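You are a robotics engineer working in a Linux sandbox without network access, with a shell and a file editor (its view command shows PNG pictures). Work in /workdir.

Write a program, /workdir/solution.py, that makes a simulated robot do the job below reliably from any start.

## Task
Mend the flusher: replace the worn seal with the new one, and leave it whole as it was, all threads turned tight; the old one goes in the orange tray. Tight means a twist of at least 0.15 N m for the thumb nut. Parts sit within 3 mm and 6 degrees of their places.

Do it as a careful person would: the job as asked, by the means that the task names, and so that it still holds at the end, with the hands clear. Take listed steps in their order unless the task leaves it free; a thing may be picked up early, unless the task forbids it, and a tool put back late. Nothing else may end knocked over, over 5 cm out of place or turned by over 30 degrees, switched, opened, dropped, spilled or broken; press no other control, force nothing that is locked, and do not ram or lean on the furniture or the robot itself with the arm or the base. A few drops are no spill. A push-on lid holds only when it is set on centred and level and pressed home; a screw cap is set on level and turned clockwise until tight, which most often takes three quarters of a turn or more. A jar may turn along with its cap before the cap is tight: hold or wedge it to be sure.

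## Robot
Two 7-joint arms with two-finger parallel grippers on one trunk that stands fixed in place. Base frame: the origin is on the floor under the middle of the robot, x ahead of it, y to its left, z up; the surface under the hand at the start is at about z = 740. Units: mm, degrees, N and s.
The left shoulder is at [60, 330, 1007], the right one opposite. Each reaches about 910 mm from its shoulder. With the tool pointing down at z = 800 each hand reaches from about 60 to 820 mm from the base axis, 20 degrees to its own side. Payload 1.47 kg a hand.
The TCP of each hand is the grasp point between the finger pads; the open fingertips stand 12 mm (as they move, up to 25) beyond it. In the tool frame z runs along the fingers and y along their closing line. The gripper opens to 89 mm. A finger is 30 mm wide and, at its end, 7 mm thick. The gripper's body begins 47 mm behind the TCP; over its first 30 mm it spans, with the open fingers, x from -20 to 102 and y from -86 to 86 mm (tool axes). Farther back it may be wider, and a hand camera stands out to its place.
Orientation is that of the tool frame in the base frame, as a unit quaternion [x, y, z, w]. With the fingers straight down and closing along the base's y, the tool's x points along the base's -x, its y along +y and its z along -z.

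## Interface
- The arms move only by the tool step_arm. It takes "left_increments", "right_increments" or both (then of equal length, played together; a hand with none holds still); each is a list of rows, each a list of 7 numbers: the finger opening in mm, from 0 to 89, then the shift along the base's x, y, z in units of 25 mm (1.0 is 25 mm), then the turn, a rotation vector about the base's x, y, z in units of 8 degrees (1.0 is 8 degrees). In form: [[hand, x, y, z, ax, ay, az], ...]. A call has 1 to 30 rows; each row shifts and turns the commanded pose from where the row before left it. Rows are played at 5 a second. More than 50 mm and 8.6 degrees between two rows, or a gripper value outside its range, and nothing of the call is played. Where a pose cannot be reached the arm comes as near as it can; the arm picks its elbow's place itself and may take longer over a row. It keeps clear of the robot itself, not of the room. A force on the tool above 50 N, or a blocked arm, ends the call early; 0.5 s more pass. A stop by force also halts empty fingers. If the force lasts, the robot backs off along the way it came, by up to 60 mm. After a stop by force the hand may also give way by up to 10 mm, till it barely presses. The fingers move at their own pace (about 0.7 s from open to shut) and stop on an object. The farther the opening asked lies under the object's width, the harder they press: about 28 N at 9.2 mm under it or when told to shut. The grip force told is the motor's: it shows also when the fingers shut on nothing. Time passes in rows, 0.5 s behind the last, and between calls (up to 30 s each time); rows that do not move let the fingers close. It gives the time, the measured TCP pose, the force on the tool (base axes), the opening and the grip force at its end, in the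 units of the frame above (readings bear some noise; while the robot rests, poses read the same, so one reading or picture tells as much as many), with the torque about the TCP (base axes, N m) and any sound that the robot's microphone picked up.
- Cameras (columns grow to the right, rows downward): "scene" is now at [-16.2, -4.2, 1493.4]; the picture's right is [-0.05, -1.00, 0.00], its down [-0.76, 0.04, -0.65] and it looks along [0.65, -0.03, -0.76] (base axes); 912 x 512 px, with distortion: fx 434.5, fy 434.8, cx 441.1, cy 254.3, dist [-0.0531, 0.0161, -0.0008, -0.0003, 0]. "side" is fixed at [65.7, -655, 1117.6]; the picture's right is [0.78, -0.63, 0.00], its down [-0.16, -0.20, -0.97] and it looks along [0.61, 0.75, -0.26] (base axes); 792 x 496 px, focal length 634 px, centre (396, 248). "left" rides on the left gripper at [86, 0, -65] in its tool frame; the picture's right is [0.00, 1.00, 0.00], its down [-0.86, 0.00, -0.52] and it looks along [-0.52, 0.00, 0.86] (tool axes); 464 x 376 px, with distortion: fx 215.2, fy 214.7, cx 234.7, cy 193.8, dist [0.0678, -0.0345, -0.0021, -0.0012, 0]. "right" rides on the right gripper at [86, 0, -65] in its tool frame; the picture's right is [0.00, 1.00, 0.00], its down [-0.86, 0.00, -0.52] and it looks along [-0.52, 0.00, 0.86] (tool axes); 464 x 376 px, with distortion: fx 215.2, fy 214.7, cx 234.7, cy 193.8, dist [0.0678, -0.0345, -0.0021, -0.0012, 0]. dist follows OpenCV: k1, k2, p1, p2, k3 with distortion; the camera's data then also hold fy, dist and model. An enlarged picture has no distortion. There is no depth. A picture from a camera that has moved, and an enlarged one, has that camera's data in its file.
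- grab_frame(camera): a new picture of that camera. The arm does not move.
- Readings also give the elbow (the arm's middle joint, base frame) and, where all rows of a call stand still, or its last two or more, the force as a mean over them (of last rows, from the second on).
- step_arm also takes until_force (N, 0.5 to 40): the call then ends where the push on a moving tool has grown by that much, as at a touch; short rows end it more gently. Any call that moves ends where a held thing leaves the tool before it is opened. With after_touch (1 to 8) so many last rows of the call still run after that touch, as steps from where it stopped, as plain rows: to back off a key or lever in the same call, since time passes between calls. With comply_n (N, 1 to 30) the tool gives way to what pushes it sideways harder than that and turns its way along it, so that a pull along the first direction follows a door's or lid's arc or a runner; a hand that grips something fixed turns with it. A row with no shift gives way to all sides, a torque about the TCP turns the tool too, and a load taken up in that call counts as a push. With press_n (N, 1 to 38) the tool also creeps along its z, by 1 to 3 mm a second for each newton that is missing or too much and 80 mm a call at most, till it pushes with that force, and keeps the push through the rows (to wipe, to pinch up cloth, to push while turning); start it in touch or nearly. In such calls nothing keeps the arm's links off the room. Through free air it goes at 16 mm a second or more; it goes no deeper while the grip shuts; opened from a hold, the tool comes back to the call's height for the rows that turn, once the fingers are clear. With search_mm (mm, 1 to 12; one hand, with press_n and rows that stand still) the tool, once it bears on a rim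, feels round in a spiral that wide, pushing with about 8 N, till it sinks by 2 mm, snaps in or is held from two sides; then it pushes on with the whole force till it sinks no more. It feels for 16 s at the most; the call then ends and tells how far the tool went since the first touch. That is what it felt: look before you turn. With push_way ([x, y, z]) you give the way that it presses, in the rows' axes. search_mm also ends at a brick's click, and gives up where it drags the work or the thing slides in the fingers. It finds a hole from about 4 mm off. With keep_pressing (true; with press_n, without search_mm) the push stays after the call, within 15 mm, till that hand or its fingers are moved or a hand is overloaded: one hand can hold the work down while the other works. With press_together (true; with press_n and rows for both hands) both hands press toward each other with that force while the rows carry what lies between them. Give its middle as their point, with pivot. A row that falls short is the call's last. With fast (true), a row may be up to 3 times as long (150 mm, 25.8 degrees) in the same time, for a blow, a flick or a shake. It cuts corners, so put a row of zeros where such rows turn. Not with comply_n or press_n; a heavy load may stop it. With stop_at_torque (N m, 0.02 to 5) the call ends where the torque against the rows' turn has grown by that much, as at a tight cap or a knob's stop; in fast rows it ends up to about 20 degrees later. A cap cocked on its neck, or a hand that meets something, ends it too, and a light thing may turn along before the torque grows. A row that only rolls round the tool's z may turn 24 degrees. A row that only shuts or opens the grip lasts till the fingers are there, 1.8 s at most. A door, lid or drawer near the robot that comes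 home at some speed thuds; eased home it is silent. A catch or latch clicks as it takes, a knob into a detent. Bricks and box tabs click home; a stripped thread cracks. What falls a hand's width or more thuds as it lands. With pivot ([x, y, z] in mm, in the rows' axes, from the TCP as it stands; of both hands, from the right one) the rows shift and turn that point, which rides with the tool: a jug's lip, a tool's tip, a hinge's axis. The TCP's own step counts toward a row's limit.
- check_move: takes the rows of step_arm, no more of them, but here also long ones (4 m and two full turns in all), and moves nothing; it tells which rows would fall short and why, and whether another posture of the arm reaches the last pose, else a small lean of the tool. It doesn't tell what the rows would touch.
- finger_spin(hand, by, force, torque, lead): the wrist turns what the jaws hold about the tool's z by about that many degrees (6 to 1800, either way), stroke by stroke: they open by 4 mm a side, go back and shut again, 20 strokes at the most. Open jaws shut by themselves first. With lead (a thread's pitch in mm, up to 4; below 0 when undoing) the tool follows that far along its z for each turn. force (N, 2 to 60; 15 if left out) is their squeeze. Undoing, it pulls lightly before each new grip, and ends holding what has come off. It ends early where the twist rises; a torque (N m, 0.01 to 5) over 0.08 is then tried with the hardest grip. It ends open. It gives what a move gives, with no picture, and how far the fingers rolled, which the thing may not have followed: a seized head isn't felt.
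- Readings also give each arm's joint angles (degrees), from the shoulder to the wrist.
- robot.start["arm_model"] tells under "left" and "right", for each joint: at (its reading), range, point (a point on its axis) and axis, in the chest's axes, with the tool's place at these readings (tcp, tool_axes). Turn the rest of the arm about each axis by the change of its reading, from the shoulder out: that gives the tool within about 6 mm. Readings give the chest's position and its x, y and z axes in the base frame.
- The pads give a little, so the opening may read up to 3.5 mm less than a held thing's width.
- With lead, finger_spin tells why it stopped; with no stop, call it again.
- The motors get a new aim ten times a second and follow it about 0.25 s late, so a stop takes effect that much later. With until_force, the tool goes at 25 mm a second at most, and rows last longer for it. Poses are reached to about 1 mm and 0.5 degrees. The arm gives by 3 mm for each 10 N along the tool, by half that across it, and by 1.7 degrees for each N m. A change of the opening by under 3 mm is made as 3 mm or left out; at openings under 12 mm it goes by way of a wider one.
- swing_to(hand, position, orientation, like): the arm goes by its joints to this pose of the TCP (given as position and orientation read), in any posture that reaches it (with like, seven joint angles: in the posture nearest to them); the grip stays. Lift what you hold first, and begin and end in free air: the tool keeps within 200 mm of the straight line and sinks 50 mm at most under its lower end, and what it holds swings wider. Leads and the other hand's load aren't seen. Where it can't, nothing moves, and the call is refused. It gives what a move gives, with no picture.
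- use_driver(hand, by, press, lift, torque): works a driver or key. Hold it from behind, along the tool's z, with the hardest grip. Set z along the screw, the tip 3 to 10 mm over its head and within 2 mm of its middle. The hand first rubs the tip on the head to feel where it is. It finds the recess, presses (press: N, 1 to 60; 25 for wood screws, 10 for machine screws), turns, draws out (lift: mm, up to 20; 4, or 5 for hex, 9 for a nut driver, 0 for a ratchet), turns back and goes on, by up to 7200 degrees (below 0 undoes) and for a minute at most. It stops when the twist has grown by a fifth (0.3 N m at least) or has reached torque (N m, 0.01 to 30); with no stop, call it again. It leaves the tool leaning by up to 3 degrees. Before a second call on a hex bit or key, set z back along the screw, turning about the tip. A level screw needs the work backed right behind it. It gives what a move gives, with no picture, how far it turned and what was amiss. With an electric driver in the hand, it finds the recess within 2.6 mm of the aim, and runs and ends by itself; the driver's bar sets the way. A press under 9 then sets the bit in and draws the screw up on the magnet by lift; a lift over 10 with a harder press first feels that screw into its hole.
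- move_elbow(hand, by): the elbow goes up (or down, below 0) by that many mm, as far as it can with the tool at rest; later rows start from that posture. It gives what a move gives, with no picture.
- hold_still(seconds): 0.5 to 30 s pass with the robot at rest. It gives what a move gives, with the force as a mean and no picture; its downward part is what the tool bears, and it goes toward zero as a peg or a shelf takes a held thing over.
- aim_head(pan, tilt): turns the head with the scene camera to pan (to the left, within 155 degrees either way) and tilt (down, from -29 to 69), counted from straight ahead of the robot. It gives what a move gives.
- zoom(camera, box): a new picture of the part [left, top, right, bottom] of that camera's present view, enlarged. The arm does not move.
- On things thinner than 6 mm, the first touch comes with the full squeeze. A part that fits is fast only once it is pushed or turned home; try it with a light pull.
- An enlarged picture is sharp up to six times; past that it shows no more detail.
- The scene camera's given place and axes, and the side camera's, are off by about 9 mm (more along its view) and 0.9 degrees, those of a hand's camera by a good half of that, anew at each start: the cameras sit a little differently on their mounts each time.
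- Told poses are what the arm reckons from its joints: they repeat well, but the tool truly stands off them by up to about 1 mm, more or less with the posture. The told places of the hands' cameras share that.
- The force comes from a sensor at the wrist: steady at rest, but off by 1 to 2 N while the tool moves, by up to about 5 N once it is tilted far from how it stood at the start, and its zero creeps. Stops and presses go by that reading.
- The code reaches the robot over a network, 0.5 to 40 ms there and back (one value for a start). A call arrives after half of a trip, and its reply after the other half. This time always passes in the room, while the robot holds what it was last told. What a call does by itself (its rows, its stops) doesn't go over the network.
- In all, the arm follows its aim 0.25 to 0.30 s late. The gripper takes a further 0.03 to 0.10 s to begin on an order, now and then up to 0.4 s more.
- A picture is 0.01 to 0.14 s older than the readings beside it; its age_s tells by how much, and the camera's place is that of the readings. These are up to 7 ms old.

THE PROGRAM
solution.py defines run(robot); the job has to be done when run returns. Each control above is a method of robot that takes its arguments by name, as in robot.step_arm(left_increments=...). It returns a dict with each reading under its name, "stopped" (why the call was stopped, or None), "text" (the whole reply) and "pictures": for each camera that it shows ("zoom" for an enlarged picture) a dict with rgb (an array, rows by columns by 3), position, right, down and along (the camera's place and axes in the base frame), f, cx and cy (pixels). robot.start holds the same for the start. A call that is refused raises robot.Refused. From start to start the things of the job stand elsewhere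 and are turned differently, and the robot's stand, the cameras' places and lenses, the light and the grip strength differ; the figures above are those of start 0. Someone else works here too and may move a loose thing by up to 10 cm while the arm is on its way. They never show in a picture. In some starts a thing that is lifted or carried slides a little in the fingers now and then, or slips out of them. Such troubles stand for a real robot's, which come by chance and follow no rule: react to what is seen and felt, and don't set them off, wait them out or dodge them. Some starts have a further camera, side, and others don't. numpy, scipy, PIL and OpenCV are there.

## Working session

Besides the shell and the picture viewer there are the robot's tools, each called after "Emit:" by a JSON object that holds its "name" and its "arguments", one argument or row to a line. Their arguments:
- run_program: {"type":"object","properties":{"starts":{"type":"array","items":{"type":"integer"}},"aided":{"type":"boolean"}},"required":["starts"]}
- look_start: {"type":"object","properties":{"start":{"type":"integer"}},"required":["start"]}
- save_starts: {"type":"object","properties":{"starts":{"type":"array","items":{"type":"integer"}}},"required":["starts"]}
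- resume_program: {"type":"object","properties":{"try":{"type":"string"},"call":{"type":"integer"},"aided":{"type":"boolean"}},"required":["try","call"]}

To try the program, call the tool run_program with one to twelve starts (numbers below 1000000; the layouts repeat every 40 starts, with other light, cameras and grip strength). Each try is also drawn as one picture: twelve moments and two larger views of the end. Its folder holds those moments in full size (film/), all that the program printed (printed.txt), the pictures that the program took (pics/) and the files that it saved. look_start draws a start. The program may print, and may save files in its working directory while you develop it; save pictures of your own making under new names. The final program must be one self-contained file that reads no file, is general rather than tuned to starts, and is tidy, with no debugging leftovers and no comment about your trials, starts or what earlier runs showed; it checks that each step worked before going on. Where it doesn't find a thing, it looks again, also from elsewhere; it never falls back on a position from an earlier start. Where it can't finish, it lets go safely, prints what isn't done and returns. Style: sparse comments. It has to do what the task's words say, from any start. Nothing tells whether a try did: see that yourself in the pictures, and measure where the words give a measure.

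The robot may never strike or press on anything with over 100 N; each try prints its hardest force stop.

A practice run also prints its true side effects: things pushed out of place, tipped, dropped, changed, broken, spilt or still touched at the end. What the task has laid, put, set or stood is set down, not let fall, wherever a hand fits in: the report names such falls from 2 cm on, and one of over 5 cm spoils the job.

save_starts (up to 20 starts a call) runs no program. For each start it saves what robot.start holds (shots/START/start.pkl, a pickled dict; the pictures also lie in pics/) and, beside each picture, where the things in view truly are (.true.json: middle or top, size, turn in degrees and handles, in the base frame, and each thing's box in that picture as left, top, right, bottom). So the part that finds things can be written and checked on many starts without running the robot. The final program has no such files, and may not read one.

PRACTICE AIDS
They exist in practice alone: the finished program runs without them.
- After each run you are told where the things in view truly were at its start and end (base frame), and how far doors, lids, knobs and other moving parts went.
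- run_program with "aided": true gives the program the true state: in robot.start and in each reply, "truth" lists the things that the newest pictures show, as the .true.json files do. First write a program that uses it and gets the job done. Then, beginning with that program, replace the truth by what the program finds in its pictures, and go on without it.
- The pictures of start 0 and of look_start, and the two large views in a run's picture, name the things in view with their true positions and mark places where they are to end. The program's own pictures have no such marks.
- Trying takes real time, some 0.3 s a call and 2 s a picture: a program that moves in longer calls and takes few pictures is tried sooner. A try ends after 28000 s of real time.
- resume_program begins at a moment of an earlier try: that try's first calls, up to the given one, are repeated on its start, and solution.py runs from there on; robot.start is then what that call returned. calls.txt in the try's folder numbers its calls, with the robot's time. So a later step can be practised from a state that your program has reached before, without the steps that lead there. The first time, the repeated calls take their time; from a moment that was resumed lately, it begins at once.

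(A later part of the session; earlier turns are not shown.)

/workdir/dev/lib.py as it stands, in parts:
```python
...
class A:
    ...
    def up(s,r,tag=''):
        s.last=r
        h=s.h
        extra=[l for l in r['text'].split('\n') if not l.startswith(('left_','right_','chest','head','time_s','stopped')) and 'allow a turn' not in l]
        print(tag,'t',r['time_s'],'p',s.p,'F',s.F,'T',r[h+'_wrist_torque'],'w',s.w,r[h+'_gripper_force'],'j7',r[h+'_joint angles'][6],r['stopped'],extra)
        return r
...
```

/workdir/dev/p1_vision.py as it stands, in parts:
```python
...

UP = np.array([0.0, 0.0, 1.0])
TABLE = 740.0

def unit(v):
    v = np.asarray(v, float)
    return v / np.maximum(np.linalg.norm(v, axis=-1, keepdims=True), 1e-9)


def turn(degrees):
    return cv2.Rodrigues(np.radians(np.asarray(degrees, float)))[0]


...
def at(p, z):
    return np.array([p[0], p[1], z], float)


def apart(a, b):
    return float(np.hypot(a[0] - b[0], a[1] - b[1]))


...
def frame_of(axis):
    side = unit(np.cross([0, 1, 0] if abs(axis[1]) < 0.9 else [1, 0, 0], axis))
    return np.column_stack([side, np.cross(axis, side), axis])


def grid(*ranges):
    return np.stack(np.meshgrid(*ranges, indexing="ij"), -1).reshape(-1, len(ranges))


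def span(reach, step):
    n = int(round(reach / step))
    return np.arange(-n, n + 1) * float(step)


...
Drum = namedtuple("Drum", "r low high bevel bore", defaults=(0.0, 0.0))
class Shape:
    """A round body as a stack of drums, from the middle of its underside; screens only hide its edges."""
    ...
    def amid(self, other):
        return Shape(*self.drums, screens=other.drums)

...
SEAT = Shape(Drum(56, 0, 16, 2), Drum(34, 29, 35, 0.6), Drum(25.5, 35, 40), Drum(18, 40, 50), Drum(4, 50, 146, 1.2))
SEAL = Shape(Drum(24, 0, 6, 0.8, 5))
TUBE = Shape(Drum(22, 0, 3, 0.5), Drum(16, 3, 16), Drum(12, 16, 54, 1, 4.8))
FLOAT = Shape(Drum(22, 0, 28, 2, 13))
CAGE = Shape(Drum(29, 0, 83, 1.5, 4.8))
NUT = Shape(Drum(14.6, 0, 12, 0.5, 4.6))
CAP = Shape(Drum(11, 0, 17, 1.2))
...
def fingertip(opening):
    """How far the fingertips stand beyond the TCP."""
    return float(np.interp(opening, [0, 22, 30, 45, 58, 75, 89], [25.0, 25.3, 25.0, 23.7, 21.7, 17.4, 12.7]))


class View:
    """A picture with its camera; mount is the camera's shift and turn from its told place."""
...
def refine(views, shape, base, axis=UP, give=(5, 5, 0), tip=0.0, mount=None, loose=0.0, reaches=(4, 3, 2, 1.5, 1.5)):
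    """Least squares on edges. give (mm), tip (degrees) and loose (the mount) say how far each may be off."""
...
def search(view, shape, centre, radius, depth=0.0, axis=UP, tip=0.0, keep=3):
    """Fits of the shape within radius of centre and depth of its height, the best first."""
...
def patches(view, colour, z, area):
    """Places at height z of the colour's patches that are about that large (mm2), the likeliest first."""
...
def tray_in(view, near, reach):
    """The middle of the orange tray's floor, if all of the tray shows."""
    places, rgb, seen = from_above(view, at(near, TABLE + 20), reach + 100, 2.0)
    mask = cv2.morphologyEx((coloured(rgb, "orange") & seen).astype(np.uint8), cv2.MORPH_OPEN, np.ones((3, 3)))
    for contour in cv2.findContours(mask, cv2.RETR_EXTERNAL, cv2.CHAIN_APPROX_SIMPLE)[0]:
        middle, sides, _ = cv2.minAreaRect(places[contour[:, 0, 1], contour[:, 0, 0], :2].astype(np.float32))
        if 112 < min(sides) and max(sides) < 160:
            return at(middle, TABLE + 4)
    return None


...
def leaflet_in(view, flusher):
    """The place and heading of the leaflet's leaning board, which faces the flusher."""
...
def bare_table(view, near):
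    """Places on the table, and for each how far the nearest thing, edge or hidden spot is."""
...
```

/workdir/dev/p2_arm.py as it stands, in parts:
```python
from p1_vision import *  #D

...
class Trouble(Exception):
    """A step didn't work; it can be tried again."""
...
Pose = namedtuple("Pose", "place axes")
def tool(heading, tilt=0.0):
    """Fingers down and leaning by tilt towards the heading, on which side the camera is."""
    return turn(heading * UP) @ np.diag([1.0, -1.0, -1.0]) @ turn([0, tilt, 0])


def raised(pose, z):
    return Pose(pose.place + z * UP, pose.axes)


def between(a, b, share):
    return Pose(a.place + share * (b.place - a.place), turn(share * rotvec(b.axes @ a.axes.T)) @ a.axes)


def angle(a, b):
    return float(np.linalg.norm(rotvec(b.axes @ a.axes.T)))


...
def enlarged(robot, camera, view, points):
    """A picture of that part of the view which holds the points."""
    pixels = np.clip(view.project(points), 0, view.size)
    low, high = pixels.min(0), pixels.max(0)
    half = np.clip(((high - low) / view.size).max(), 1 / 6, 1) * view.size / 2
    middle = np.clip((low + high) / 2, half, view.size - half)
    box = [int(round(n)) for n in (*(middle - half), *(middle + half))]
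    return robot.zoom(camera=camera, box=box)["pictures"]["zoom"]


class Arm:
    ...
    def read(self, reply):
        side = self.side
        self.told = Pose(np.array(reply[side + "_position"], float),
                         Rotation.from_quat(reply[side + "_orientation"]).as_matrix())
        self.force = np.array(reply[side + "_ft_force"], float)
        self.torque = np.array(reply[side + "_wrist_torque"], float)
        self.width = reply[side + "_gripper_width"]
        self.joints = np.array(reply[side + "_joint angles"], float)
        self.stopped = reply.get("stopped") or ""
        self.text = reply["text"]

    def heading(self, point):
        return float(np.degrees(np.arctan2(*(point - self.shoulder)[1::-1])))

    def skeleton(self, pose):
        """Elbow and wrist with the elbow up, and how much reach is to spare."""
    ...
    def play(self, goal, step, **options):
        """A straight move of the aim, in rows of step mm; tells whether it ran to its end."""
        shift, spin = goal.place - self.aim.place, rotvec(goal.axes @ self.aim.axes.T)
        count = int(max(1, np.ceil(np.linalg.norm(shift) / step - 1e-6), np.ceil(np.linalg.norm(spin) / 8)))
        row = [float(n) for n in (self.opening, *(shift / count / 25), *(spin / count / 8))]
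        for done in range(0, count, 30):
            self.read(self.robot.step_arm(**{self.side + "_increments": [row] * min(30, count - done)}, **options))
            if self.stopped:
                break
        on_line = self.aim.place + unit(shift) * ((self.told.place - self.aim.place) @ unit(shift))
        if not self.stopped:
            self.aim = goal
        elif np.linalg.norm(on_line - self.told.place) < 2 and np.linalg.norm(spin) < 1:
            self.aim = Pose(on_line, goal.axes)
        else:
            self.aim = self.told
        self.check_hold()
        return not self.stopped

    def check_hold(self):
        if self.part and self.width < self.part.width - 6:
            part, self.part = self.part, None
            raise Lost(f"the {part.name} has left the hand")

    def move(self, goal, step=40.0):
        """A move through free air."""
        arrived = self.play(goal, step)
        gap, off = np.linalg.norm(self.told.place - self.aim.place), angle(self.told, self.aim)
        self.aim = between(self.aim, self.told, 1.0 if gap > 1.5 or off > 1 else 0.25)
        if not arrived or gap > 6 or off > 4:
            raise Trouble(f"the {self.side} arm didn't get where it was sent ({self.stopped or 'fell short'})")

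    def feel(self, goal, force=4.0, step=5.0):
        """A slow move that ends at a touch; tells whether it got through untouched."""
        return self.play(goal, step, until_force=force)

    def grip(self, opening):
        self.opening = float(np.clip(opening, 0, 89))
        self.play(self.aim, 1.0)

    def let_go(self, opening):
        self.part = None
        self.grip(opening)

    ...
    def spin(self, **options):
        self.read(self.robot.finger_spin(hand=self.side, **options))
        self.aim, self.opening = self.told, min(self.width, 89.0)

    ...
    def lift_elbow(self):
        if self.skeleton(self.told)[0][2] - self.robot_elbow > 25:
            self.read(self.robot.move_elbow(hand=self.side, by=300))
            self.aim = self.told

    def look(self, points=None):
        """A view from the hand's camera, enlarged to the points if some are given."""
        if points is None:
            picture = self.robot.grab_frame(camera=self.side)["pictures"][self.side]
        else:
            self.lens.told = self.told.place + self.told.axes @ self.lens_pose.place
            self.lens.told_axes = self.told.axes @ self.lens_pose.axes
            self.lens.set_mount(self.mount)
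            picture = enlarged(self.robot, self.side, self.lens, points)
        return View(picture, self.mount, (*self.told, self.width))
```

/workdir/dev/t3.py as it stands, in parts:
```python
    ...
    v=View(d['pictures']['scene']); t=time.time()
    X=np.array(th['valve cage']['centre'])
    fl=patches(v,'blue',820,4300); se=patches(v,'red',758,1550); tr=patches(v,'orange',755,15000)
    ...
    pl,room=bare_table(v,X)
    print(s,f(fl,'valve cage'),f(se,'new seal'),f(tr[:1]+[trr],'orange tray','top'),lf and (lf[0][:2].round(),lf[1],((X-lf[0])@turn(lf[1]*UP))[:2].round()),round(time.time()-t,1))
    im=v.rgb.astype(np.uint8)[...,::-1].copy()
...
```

View /workdir/dev/v.png

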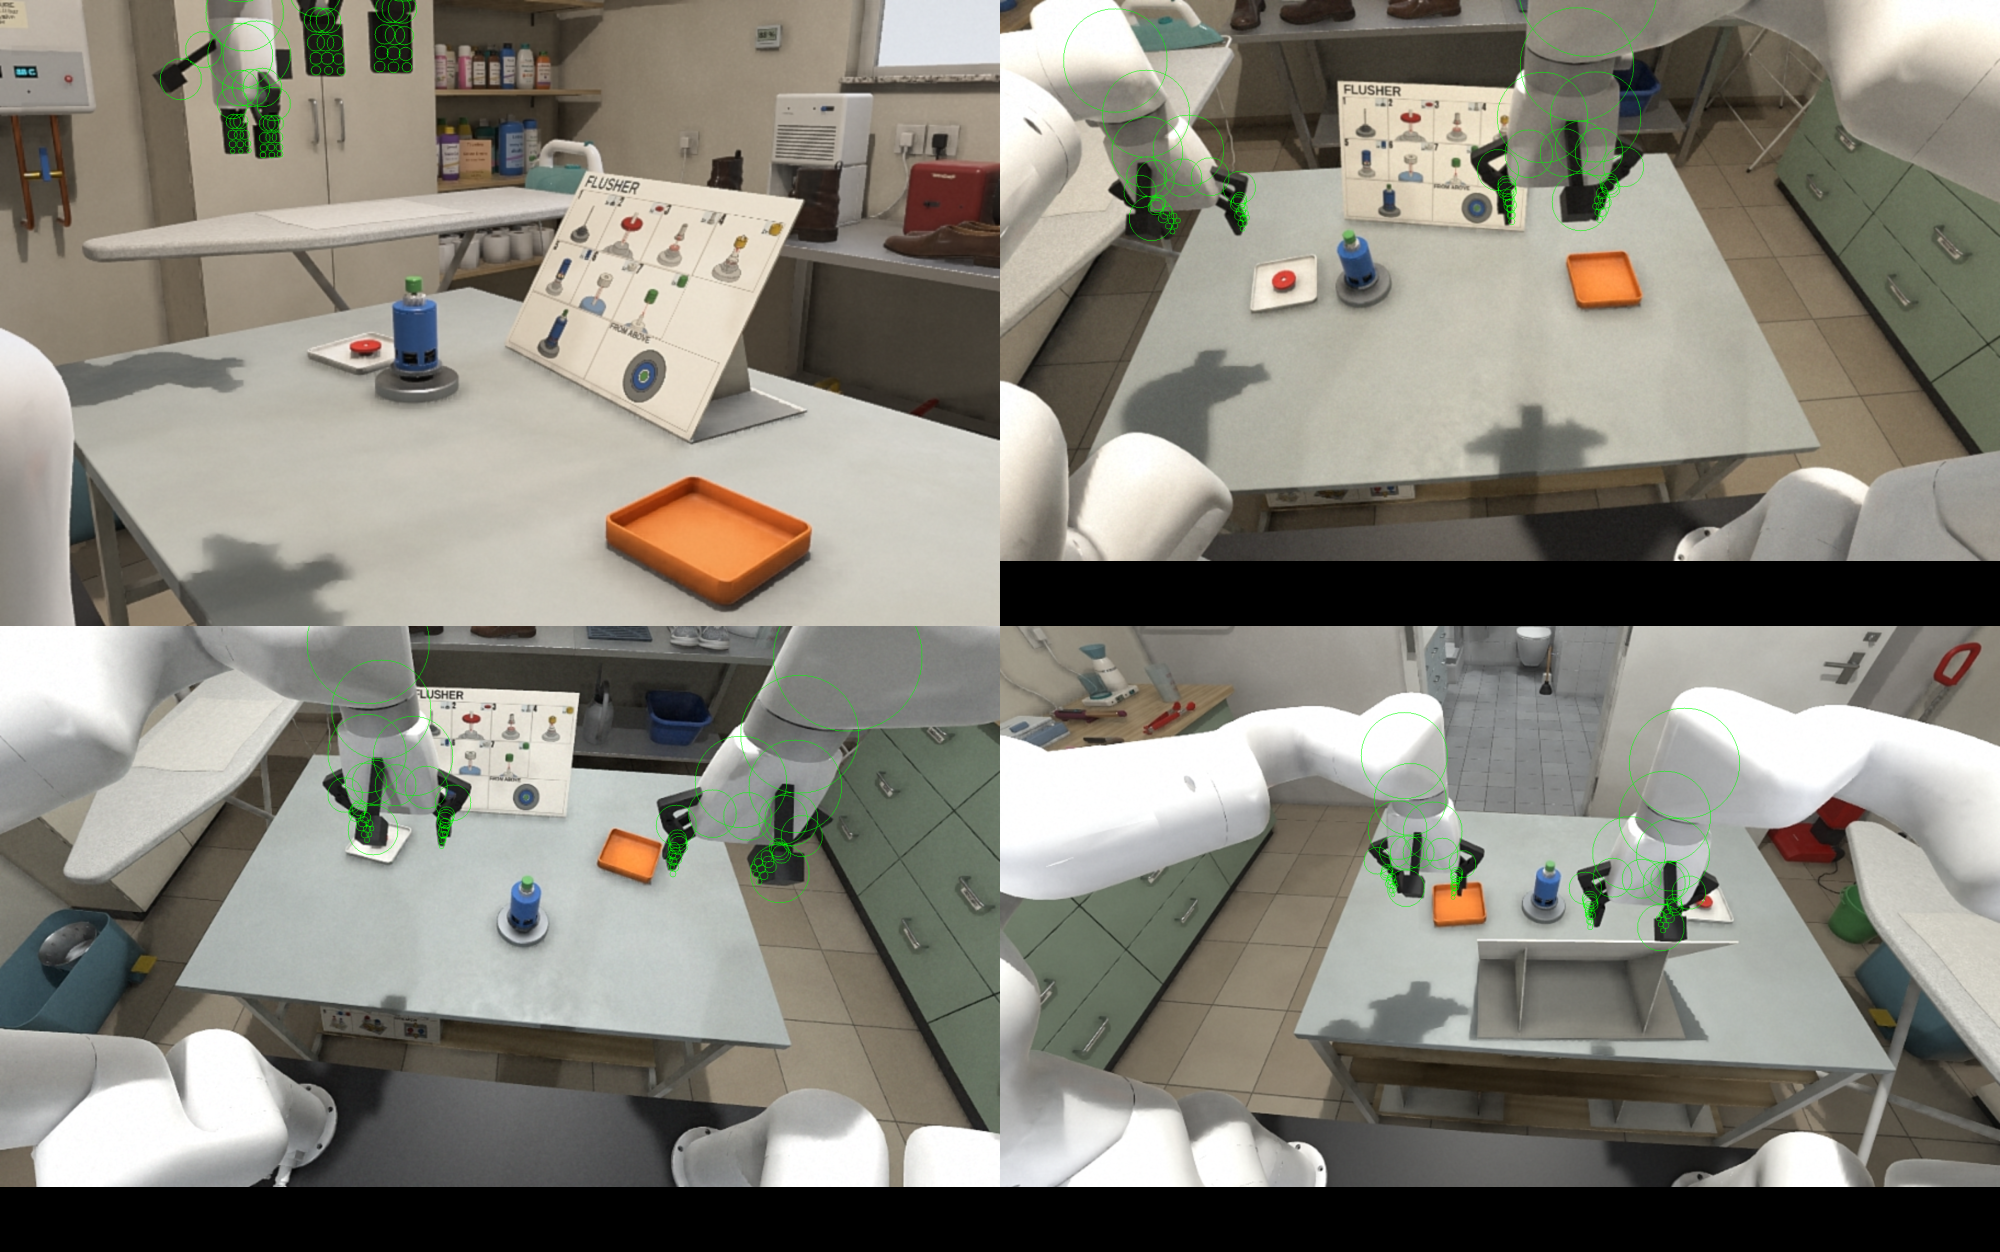

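```bash
cd /workdir/dev; python3 - <<'EOF'
s=open('p2_arm.py').read()
s=s.replace('''        self.width = reply[side + "_gripper_width"]
''','''        self.width = reply[side + "_gripper_width"]
        self.elbow = np.array(reply[side + "_elbow"], float)
''').replace("self.robot_elbow","self.elbow[2]")
open('p2_arm.py','w').write(s)
EOF
cat > p3_plan.py <<'EOF'
from p2_arm import *  #D


# ---------------------------------------------------------------- parts and paths

Hold = namedtuple("Hold", "base axis")
ROD = SEAT.height


def skin(shape, base, axis=UP, gap=8.0):
    """Points all over the shape."""
    points = []
    for d in shape.drums:
        rings = [(d.r, z) for z in np.linspace(d.low, d.high, 2 + int((d.high - d.low) / gap))]
        rings += [(r, z) for r in np.arange(d.r - gap, 0, -gap) for z in (d.low, d.high)]
        for r, z in rings:
            a = np.linspace(0, 2 * np.pi, 4 + int(2 * np.pi * r / gap), endpoint=False)
            points.append(np.column_stack([r * np.cos(a), r * np.sin(a), np.full(len(a), z)]))
    return base + np.vstack(points) @ frame_of(axis).T


def around(points, margin):
    return (points[:, None] + margin * np.array([[1, 0, 0], [-1, 0, 0], [0, 1, 0], [0, -1, 0]])).reshape(-1, 3)


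class Part:
    """home: its underside's height in the flusher; entries: heights at which it has to thread onto something;
    the pads meet it at level above its underside, and bite from their ends."""

    def __init__(self, name, shape, colour, home, level, bite, tilts=(0, 10, 22), entries=(), inset=0.0):
        self.name, self.shape, self.colour, self.home = name, shape, colour, home
        self.level, self.bite, self.tilts, self.entries, self.inset = level, bite, tilts, (ROD, *entries), inset
        self.width = 2 * max(d.r for d in shape.drums if d.low <= level <= d.high)
        self.base, self.axis = None, UP

    def hold(self, tilt, level=None, bite=None, inset=None):
        axis = np.array([np.sin(np.radians(tilt)), 0, -np.cos(np.radians(tilt))])
        contact = np.array([self.inset if inset is None else inset, 0, fingertip(self.width) - (bite or self.bite)])
        return Hold(contact - (level or self.level) * axis, axis)

    def holds(self, on_table):
        """The ways to hold it; on the table the fingers' corners have to stay above its underside."""
        if on_table and self.shape is SEAL:
            return [self.hold(0, 3, 1.6, 0)]
        holds = []
        for tilt in self.tilts:
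            hold = self.hold(tilt)
            corner = (np.array([-15, 0, fingertip(self.width)]) - hold.base) @ hold.axis
            holds.append(Hold(hold.base - max(2 - corner, 0) * hold.axis * (self.shape is not SEAL), hold.axis))
        return holds


def pose_for(hold, base, heading):
    """The tool's pose in which what it holds stands upright at base."""
    axes = tool(heading, np.degrees(np.arctan2(hold.axis[0], -hold.axis[2])))
    return Pose(base - axes @ hold.base, axes)


class Room:
    """What an arm has to keep clear of, as points."""

    def __init__(self, arm, points, opening=None):
        self.arm, self.tree = arm, cKDTree(np.vstack(points))
        self.opening = opening or (arm.width if arm.part else arm.opening)
        self.load = skin(arm.part.shape, *arm.hold, gap=10.0) if arm.part else np.zeros((0, 3))

    def clearance(self, pose, floor=False):
        if self.arm.skeleton(pose)[2] < 7:
            return -100.0
        balls = self.arm.balls(pose, self.opening)
        centres = np.vstack([balls[:, :3], pose.place + self.load @ pose.axes.T])
        radii = np.append(balls[:, 3], np.full(len(self.load), 2.0))
        gaps = self.tree.query(centres, distance_upper_bound=100)[0]
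        gaps = np.where(floor | (radii > 12), np.minimum(gaps, centres[:, 2] - TABLE), gaps)
        return float(min((gaps - radii).min(), 40))

    def choose(self, holds, base, rises):
        """The hold and pose for a part at base that leave most room on the way up, facing outward if they can."""
        best = (0.0, None, None)
        for swing in (0, 20, -20, 40, -40, 65, -65, 90, -90, 115, -115):
            for hold in holds:
                pose = pose_for(hold, base, self.arm.heading(base) + swing)
                room = min(self.clearance(raised(pose, z)) for z in np.linspace(*rises, 5))
                merit = min(room, 14) - abs(swing) / 40
                if room > 1 and (best[1] is None or merit > best[0]):
                    best = (merit, hold, pose)
            if best[0] >= 14 - abs(swing) / 40:
                break
        return best[1:]

    def path(self, start, end):
        """The shortest of some simple paths that keeps clear, as its corners."""
        a, b = start.place, end.place
        across = unit(np.cross(b - a, UP))
        routes = [[]]
        for z in max(a[2], b[2]) + np.array([0, 20, 50, 90, 140, 200, 270, 340]):
            routes += [[at(a, z)], [at(b, z)], [at(a, z), at(b, z)]]
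            routes += [[at(a + share * (b - a) + side * across, z)]
                       for share in (0.25, 0.5, 0.75) for side in (0, 90, -90, 180, -180)]
            routes += [[at(a, min(z, a[2] + 90)), at((a + b) / 2 + side * across, z), at(b, min(z, b[2] + 90))]
                       for side in (0, 120, -120)]
        ends = self.clearance(start, True), self.clearance(end, True)
        best = (-np.inf, None)
        for route in sorted(routes, key=lambda r: np.linalg.norm(np.diff([a, *r, b], axis=0), axis=1).sum()):
            corners = np.array([a, *route, b])
            legs = np.linalg.norm(np.diff(corners, axis=0), axis=1)
            shares = np.cumsum(np.linalg.norm(np.diff(corners[:, :2], axis=0), axis=1) + 1e-3)
            poses = [start] + [Pose(p, between(start, end, s / shares[-1]).axes) for p, s in zip(corners[1:], shares)]
            worst = np.inf
            for i, leg in enumerate(legs):
                for share in np.linspace(0, 1, 2 + int(max(leg / 14, angle(*poses[i:i + 2]) / 8)))[1:]:
                    gone = legs[:i].sum() + share * leg
                    wanted = min(20, *(c + 0.3 * max(s - 30, 0) for c, s in zip(ends, (gone, legs.sum() - gone))))
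                    worst = min(worst, self.clearance(between(*poses[i:i + 2], share), True) - max(wanted, -20) + 2)
                    if worst <= best[0]:
                        break
                if worst <= best[0]:
                    break
            if worst > best[0]:
                best = (worst, [p for p, before in zip(poses[1:], poses)
                                if np.linalg.norm(p.place - before.place) > 0.05 or angle(p, before) > 0.05])
            if worst >= 0:
                break
        if best[0] < -12:
            raise Trouble(f"the {self.arm.side} arm has no clear path")
        return best[1]
EOF
cat > p4_job.py <<'EOF'
from p3_plan import *  #D
from dbg import log, err, Spy  #D


# ---------------------------------------------------------------- the job

SURE = 0.36
TRAY = Shape(Drum(92, 0, 25))
TWIST = 0.25


class Job:
    def __init__(self, robot):
        self.robot = robot
        self.arms = [Arm(robot, "left"), Arm(robot, "right")]
        self.worn = Part("worn seal", SEAL, "dark", 50, 3, 5.5, tilts=(34,), inset=-6)
        self.new = Part("new seal", SEAL, "red", 50, 3, 5.5, tilts=(34,), inset=-6)
        self.tube = Part("lift tube", TUBE, "white", 56, 38, 15)
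        self.float = Part("float", FLOAT, "yellow", 72, 18, 10, entries=(110,))
        self.cage = Part("valve cage", CAGE, "blue", 35, 62, 12, entries=(100, 68, 56, 40))
        self.nut = Part("thumb nut", NUT, "white", 118, 7, 4.5, tilts=(0,))
        self.cap = Part("rod cap", CAP, "green", 136, 10, 7)
        self.stack = [self.worn, self.tube, self.float, self.cage, self.nut, self.cap]
        self.parts = [*self.stack, self.new]
        self.flusher = self.tray = self.spares = self.arm = None
        self.leaflet = np.zeros((0, 3))
        self.table = None
        self.bad_spots = []

    def other(self, arm):
        return self.arms[arm is self.arms[0]]

    def built(self, parts=None):
        return sum((p.shape.raised(p.home) for p in (self.stack if parts is None else parts)), SEAT)

    def loose(self):
        held = [arm.part for arm in self.arms]
        return [p for p in self.parts if p not in self.stack and p not in held and p.base is not None]

    def things(self, but=()):
        points = [self.leaflet] + [skin(p.shape, p.base, p.axis) for p in self.loose() if p not in but]
        if "flusher" not in but:
            points.append(skin(self.built(), self.flusher))
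        for name, place in (("tray", self.tray), ("spares", self.spares)):
            if name not in but and place is not None:
                points.append(skin(TRAY, at(place, TABLE), gap=12.0))
        return points

    def room(self, arm, but=(), opening=None):
        other = self.other(arm)
        balls = other.balls(other.told, 89)
        ways = unit(grid(*[[-1, 0, 1]] * 3))
        return Room(arm, self.things(but) + [(balls[:, None, :3] + balls[:, None, 3:] * ways).reshape(-1, 3)], opening)

    def travel(self, arm, goal):
        for pose in self.room(arm).path(arm.aim, goal):
            arm.move(pose, 28.0 if arm.part else 42.0)

    def aside(self, arm):
        place = arm.shoulder + [270, np.sign(arm.shoulder[1]) * 120, 125]
        return Pose(place, tool(arm.heading(place)))

    # ------------------------------------------------------------ finding things

    def head_view(self, pan, tilt=50.0):
        self.robot.aim_head(pan=float(pan), tilt=float(tilt))
        return View(self.robot.grab_frame(camera="scene")["pictures"]["scene"])

    def survey(self):
        for arm in sorted(self.arms, key=lambda arm: -abs(arm.told.place[1])):
            goal = self.aside(arm)
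            if arm.aim.place[2] < goal.place[2] - 10:
                arm.play(Pose(at(arm.aim.place, goal.place[2]), arm.aim.axes), 40.0)
            arm.swing(goal)
        board = None
        for pan, tilt in ((0, 48), (15, 42), (-15, 42), (30, 55), (-30, 55)):
            view = self.head_view(pan, tilt)
            if self.flusher is None:
                self.flusher = next((at(p, TABLE) for p in patches(view, "blue", TABLE + 80, 4300)), None)
            if self.new.base is None:
                self.new.base = next((p - 4 * UP for p in patches(view, "red", TABLE + 18, 1550)), None)
            if self.tray is None:
                self.tray = next((tray_in(view, p, 30) for p in patches(view, "orange", TABLE + 15, 15000)), None)
            if self.flusher is not None:
                board = board or leaflet_in(view, self.flusher)
                self.table = self.table or bare_table(view, self.flusher)
            if board and self.new.base is not None and self.tray is not None:
                break
        for name, place in (("flusher", self.flusher), ("new seal", self.new.base), ("orange tray", self.tray)):
            if place is None:
                raise Trouble(f"the {name} can't be found")
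        self.spares = self.new.base
        if board:
            face = grid(np.linspace(0, 1, 26), np.linspace(-225, 225, 36))
            points = [np.column_stack([152 * face[:, 0] + x, face[:, 1], z * face[:, 0]]) for x, z in ((-8, 272), (45, 0))]
            self.leaflet = board[0] + np.vstack(points) @ turn(board[1] * UP).T
        self.arm = min(self.arms, key=lambda arm: max(apart(arm.shoulder, p) for p in (self.flusher, self.new.base)))
        log("survey", self.arm.side, err("valve seat", self.flusher), err("new seal", self.new.base), err("orange tray", self.tray), board)  #D

    def calibrate(self, arm, shape, guess):
        """Works out how the camera sits on the hand from three views of one thing; gives that thing's place."""
        arm.grip(89)
        views, places = [], []
        for swing, height, radius in ((0, 75, 55), (50, 35, 16), (-50, 35, 16), (0, 35, 16)):
            for tilt in (0, 10, 20, 32):
                axes = tool(arm.heading(guess), tilt)
                pose = Pose(guess + (shape.height + height) * UP, axes @ turn([0, 0, swing]))
                if self.room(arm).clearance(pose) > 8:
                    break
            else:
                continue
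            self.travel(arm, pose)
            points = skin(shape, guess)
            view = arm.look(around(points[points[:, 2] > guess[2] + shape.height - 70], radius))
            fits = search(view, shape, guess, radius, depth=14)
            log("cal", swing, tilt, [(f.base - guess, round(f.score, 2)) for f in fits])  #D
            if fits and fits[0].score > SURE - 0.08:
                views.append(view)
                places.append(fits[0].base)
                guess = at(fits[0].base, guess[2])
        if len(views) < 3:
            raise Trouble("the hand's camera doesn't show what it should")
        rows = np.vstack([np.hstack([np.eye(3)[:, :2], -view.axes]) for view in views])
        solved = np.linalg.lstsq(rows, (np.array(places) - guess).ravel(), rcond=None)[0]
        fit = refine(views, shape, guess + at(solved, 0), mount=arm.mount + np.append(solved[2:], np.zeros(3)),
                     loose=1.0, reaches=(7, 6, 5, 4, 3, 2, 1.5, 1.5))
        log("mount", fit.mount, round(fit.score, 2), err("valve seat" if shape is not SEAL else "worn seal", fit.base))  #D
        if fit.score < SURE:
            raise Trouble("the views of the hand's camera don't agree")
        arm.mount, arm.calibrated = fit.mount, True
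        return fit.base

    def sight_flusher(self, arm, parts=None):
        """Measures the flusher's place from where the hand is."""
        parts = self.stack if parts is None else parts
        shape = self.built(parts)
        top = max([p.home + p.shape.height for p in parts if p.shape.radius > 20] + [50])
        frame = Shape(Drum(30, top - 12, top), Drum(8, top, shape.height))
        for radius in (4, 20):
            view = arm.look(around(skin(frame, self.flusher), radius))
            seen = shape
            if arm.part:
                seen = shape.amid(arm.part.shape.raised((arm.told.place + arm.told.axes @ arm.hold.base)[2] - TABLE))
            fits = search(view, seen, self.flusher, radius)
            log("  flusher", [round(f.score, 2) for f in fits], fits and err("valve seat", fits[0].base))  #D
            if fits and fits[0].score > SURE:
                self.flusher = fits[0].base
                return view
        raise Trouble("the flusher isn't where it was")

    def level_on_rod(self, view, part):
        """The height at which the part shows on the rod, if it does."""
        below = [p for p in self.stack if p is not part]
        fits = []
        for level in part.home + span(3, 1.5):
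            shape = part.shape.amid(self.built(below).raised(-level))
            fits.append(refine([view], shape, self.flusher + level * UP, give=(0.5, 0.5, 3), reaches=(4, 3, 2, 1.5)))
        fit = max(fits, key=lambda fit: fit.score)
        log("  level", part.name, round(fit.base[2] - TABLE - part.home, 2), round(fit.score, 2))  #D
        return fit.base[2] - TABLE if fit.score > SURE - 0.06 else None

    def sight_part(self, arm, part):
        for radius in (5, 30):
            view = arm.look(around(skin(part.shape, part.base), radius))
            fits = search(view, part.shape, part.base, radius)
            log("  sight", part.name, [round(f.score, 2) for f in fits], fits and err(part.name, fits[0].base, part))  #D
            if fits and fits[0].score > SURE:
                part.base = fits[0].base
                return True
        return False

    def sight_hold(self, arm):
        """Measures how the part sits in the fingers."""
        part, (place, axes) = arm.part, arm.told
        base, axis = place + axes @ arm.hold.base, axes @ arm.hold.axis
        view = arm.look(around(skin(part.shape, base, axis), 5))
        fits = search(view, part.shape, base, 4, depth=6, axis=axis, tip=2.0)
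        fit = fits[0]
        hold = Hold((fit.base - place) @ axes, fit.axis @ axes)
        log("  hold", part.name, round(fit.score, 2), hold.base - arm.hold.base, np.degrees(hold.axis - arm.hold.axis), "true", err(part.name, fit.base, part))  #D
        return hold

    # ------------------------------------------------------------ taking and setting down

    def close_on(self, arm, part, hold):
        arm.grip(part.width - 11)
        arm.part, arm.hold = part, hold
        log("  grip", part.name, arm.width, arm.force)  #D
        arm.check_hold()

    def take_off(self, part):
        arm = self.arm
        opening = part.width + 16
        hover = self.built().height + 12 - part.home
        for _ in range(3):
            before = self.flusher
            hold, pose = self.room(arm, ["flusher"], opening).choose(
                part.holds(False), before + part.home * UP, (0, ROD + 8 - part.home))
            if hold is None:
                raise Trouble(f"the {part.name} is out of reach")
            arm.opening = opening
            self.travel(arm, raised(pose, hover - part.level + part.bite + 8))
            view = self.sight_flusher(arm)
            if apart(before, self.flusher) < 4:
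                break
        self.level_on_rod(view, part)
        pose = Pose(pose.place + self.flusher - before, pose.axes)
        arm.move(Pose(at(pose.place, arm.aim.place[2]), pose.axes))
        if not arm.feel(pose, 6):
            raise Trouble(f"the fingers met something on the way to the {part.name}")
        if part is self.nut:
            self.unscrew(arm)
            arm.part, arm.hold = part, hold
            arm.grip(part.width - 11)
        else:
            self.close_on(arm, part, hold)
        self.stack.remove(part)
        if not arm.feel(Pose(at(arm.aim.place, pose.place[2] + ROD + 8 - part.home), arm.aim.axes), 30 if part is self.cap else 12):
            raise Trouble(f"the {part.name} is stuck")
        self.sight_hold(arm)  #D

    def unscrew(self, arm):
        for _ in range(4):
            arm.spin(by=-1200, lead=-1.25)
            if "come off" in arm.stopped:
                return
        raise Trouble("the thumb nut doesn't come off")

    def free_spots(self, near):
        """Bare places on the table, the nearest first."""
        places, room = self.table
        places = places[room > 45]
        gaps = cKDTree(np.vstack(self.things() + self.bad_spots)[:, :2]).query(places[:, :2])[0]
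        edge = np.minimum(room[room > 45], 110)
        cost = np.linalg.norm(places - at(near, TABLE), axis=1) - 2 * np.minimum(gaps, 90) - edge
        return places[gaps > 55], cost[gaps > 55]

    def park(self, arm, users):
        """Stands what the arm holds on the table, where the users can take it up again."""
        part = arm.part
        places, cost = self.free_spots(self.flusher)
        for user in users:
            cost = cost + 3 * np.maximum(np.linalg.norm((places - user.shoulder)[:, :2], axis=1) - 600, 0)
        room = self.room(arm, opening=part.width + 16)
        for place in places[np.argsort(cost)][:60]:
            pose = room.choose([arm.hold], place, (0, 60))[1]
            if pose is not None and room.clearance(pose) > 15:
                return self.set_down(arm, pose)
        raise Trouble(f"there is no room for the {part.name}")

    def set_down(self, arm, pose):
        part = arm.part
        self.travel(arm, raised(pose, 30))
        if arm.feel(raised(pose, 10), 4) and arm.feel(raised(pose, -6), 3, 1.2):
            raise Trouble(f"nothing bears the {part.name}")
        log("  down", part.name, arm.aim.place[2] - pose.place[2], arm.force)  #D
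        part.base, part.axis = at(arm.told.place + arm.told.axes @ arm.hold.base, TABLE), UP
        arm.let_go(part.width + 16)
        arm.move(raised(arm.aim, part.shape.height - part.level + part.bite + 25), 15.0)

    def pick(self, arm, part):
        opening = part.width + 16
        hover = part.shape.height - part.level + part.bite + 25
        for _ in range(4):
            before = part.base
            hold, pose = self.room(arm, [part, "spares"], opening).choose(part.holds(before[2] < TABLE + 8), before, (0, hover))
            if hold is None:
                raise Trouble(f"the {part.name} is out of reach")
            arm.opening = opening
            self.travel(arm, raised(pose, hover))
            if not self.sight_part(arm, part):
                raise Trouble(f"the {part.name} isn't where it was")
            if apart(before, part.base) < 6:
                break
        pose = Pose(pose.place + part.base - before, pose.axes)
        arm.move(raised(pose, hover - 8))
        if not arm.feel(pose, 5):
            raise Trouble(f"the fingers met something on the way to the {part.name}")
        self.close_on(arm, part, hold)
        arm.move(raised(arm.aim, 30), 10.0)

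    def discard(self, arm):
        part = arm.part
        pose = self.room(arm, ["tray"], part.width + 10).choose([arm.hold], self.tray, (0, 60))[1]
        if pose is None:
            other = self.other(arm)
            self.park(arm, self.arms)
            self.travel(arm, self.aside(arm))
            part.base = self.calibrate(other, SEAL, part.base)
            self.pick(other, part)
            self.discard(other)
            self.travel(other, self.aside(other))
            return
        self.travel(arm, raised(pose, 70))
        tray = tray_in(arm.look(), self.tray, 40)
        log("  tray", tray is not None and err("orange tray", tray))  #D
        if tray is not None:
            pose = Pose(pose.place + tray - self.tray, pose.axes)
            self.tray = tray
        arm.move(raised(pose, 40))
        arm.feel(raised(pose, 12), 4) and arm.feel(raised(pose, -3), 3, 1.2)
        log("  down", part.name, arm.aim.place[2] - pose.place[2], arm.force)  #D
        part.base = self.tray
        arm.let_go(part.width + 10)
        arm.move(raised(arm.aim, 60), 15.0)

    # ------------------------------------------------------------ putting on

    def put_on(self, part):
        arm = self.arm
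        for _ in range(3):
            before = self.flusher
            pose = self.room(arm, ["flusher"], part.width + 16).choose([arm.hold], before, (part.home, ROD + 10))[1]
            if pose is None:
                raise Trouble("the flusher is out of reach")
            self.travel(arm, raised(pose, ROD + 10))
            self.sight_flusher(arm)
            if apart(before, self.flusher) < 4:
                break
        self.sight_hold(arm)
        pose = Pose(pose.place + self.flusher - before, pose.axes)
        arm.move(raised(pose, ROD + 4))
        end = part.home + 8 * (part is self.nut)
        stops = [(z, step) for e in part.entries for z, step in ((e + 3, 5.0), (e - 3, 1.2)) if z > end + 3]
        for z, step in stops + [(end + 3, 5.0), (end - 2, 1.0)]:
            free = arm.feel(raised(pose, z), 5, step)
            log("   on", part.name, z, round(arm.aim.place[2] - pose.place[2], 1), arm.force, arm.torque, arm.stopped[:30])  #D
            if not free:
                break
        if part is self.cap:
            arm.feel(raised(pose, part.home - 10), 30, 1.0)
            log("   press", round(arm.told.place[2] - pose.place[2], 1), arm.force, arm.stopped[:30])  #D
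        self.stack.append(part)
        if part is self.nut:
            arm.part = None
            for _ in range(3):
                arm.spin(by=1200, lead=1.25, torque=TWIST)
                if arm.stopped:
                    break
        arm.let_go(part.width + 16)
        arm.feel(Pose(at(arm.aim.place, pose.place[2] + self.built().height + 20 - part.level + part.bite), arm.aim.axes), 8)
        self.level_on_rod(self.sight_flusher(arm), part)

    def run(self):
        self.survey()
        arm = self.arm
        self.flusher = self.calibrate(arm, self.built(), self.flusher)
        covers = self.stack[1:]
        for part in reversed(covers):
            self.take_off(part)
            self.park(arm, [arm])
        self.take_off(self.worn)
        self.discard(arm)
        for part in [self.new, *covers]:
            self.pick(arm, part)
            self.put_on(part)
        self.travel(arm, self.aside(arm))


def run(robot):
    robot = Spy(robot)  #D
    try:
        Job(robot).run()
    except Trouble as trouble:
        print("Not done:", trouble)
EOF
cat > dbg.py <<'EOF'
import numpy as np, time
np.set_printoptions(precision=1,suppress=True,linewidth=250)
S={'t':0,'truth':{},'n':0,'t0':time.time(),'lines':[]}
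def log(*a):
    S['lines'].append(' '.join([f"[{S['n']} {S['t']:.0f}s]"]+[str(x).replace('array','').replace('np.float64','') for x in a]))
    with open('log.txt','a') as f: f.write(S['lines'][-1]+'\n')
def err(name,p,part=None):
    t=S['truth'].get(name)
    if t is None: return f'at {np.round(p,1)}'
    c=np.array(t.get('centre',t.get('top')),float)
    if part is not None: c[2]-=part.shape.height/2
    d=np.array(p)-c
    return f"err {np.round(d if part is not None else d[:2],1)}"+(f" tilt {t['tilt']}" if t.get('tilt') else '')
class Spy:
    def __init__(s,r):
        s.r=r; s.start=r.start; s.Refused=r.Refused; s.note(r.start)
    def note(s,r):
        S['t']=r.get('time_s',S['t'])
        for t in r.get('truth',[]) or []: S['truth'][t['name']]=t
    def __getattr__(s,n):
        f=getattr(s.r,n)
        def g(**k):
            r=f(**k); S['n']+=1; s.note(r)
            extra=[l for l in r['text'].split('\n') if l.strip() and not l.startswith(('left_','right_','chest','head','time_s','stopped')) and 'allow a turn' not in l]
            if n not in('zoom','grab_frame','aim_head'):
                h=k.get('hand') or ('left' if 'left_increments' in k else 'right')
                odd=r.get('stopped') and 'until_force' not in k
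                if extra or odd or n!='step_arm':
                    log('      #',n,{a:b for a,b in k.items() if not isinstance(b,list)},'|',r.get('stopped'),extra,r[h+'_position'],r[h+'_gripper_width'],np.round(r[h+'_joint angles']))
                with open('trace.txt','a') as fh:
                    rows=k.get(h+'_increments') or [[0]*7]
                    fh.write(f"{S['n']} {S['t']} {n} {h} n{len(rows)} g{rows[0][0]:.0f} d{np.round(np.sum(rows,0)[1:4]*25,1)} p{r[h+'_position']} F{r[h+'_ft_force']} T{r[h+'_wrist_torque']} w{r[h+'_gripper_width']} j{np.round(r[h+'_joint angles'])} {r.get('stopped')} {extra}\n")
            return r
        return g
EOF
cat > build.py <<'EOF'
import sys,re
final='final' in sys.argv
out=[]
for f in ('p1_vision','p2_arm','p3_plan','p4_job'):
    for l in open(f'/workdir/dev/{f}.py').read().split('\n'):
        if re.match(r'from (p\d_\w+|dbg) import',l): continue
        if final and l.rstrip().endswith('#D'): continue
        out.append(l)
s='\n'.join(out)
s=re.sub(r'\n{4,}','\n\n\n',s)
if not final: s=s.replace('UP = np.array',open('/workdir/dev/dbg.py').read()+'\nUP = np.array',1)
open('/workdir/solution.py','w').write(s.rstrip()+'\n')
compile(s,'solution.py','exec')
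print(len(s.split('\n')),'lines')
EOF
sed -i "/leaflet score/d" p1_vision.py; python3 build.py; python3 -m pyflakes ../solution.py 2>&1 | head
```

```text
1100 lines
python3.13: No module named pyflakes
```

Emit:
{"name": "run_program", "arguments": {
  "starts": [0],
  "aided": true
}}

```text
start 0: the program ran to its end; ended at 512 s after 227 calls; force stops 0; side effects: none; picture: runs/010_start0/film.png
truly, at the start (base frame, mm): valve seat middle [621.0, 203.0, 813.0], turned -110.0 degrees; new seal middle [638.0, 368.0, 757.0], turned -81.0 degrees; valve cage middle [621.0, 203.0, 816.0], turned -110.0 degrees; thumb nut middle [621.0, 203.0, 864.0], turned -110.0 degrees; rod cap middle [621.0, 203.0, 884.0], turned -110.0 degrees; worn seal middle [621.0, 203.0, 793.0], turned -110.0 degrees; orange tray top [595.0, -285.0, 744.0], turned -90.0 degrees; spares tray middle [638.0, 368.0, 749.0], turned -81.0 degrees
truly, at the end (base frame, mm): valve seat middle [621.0, 203.0, 813.0], turned -110.0 degrees; new seal middle [621.0, 203.0, 793.0], turned -87.0 degrees; valve cage middle [621.0, 203.0, 816.0], turned -111.0 degrees; thumb nut middle [621.0, 203.0, 871.0], turned 47.0 degrees; rod cap middle [621.0, 203.0, 886.0], turned -117.0 degrees; worn seal middle [593.0, -286.0, 747.0], turned -148.0 degrees; orange tray top [595.0, -286.0, 744.0], turned -90.0 degrees
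```

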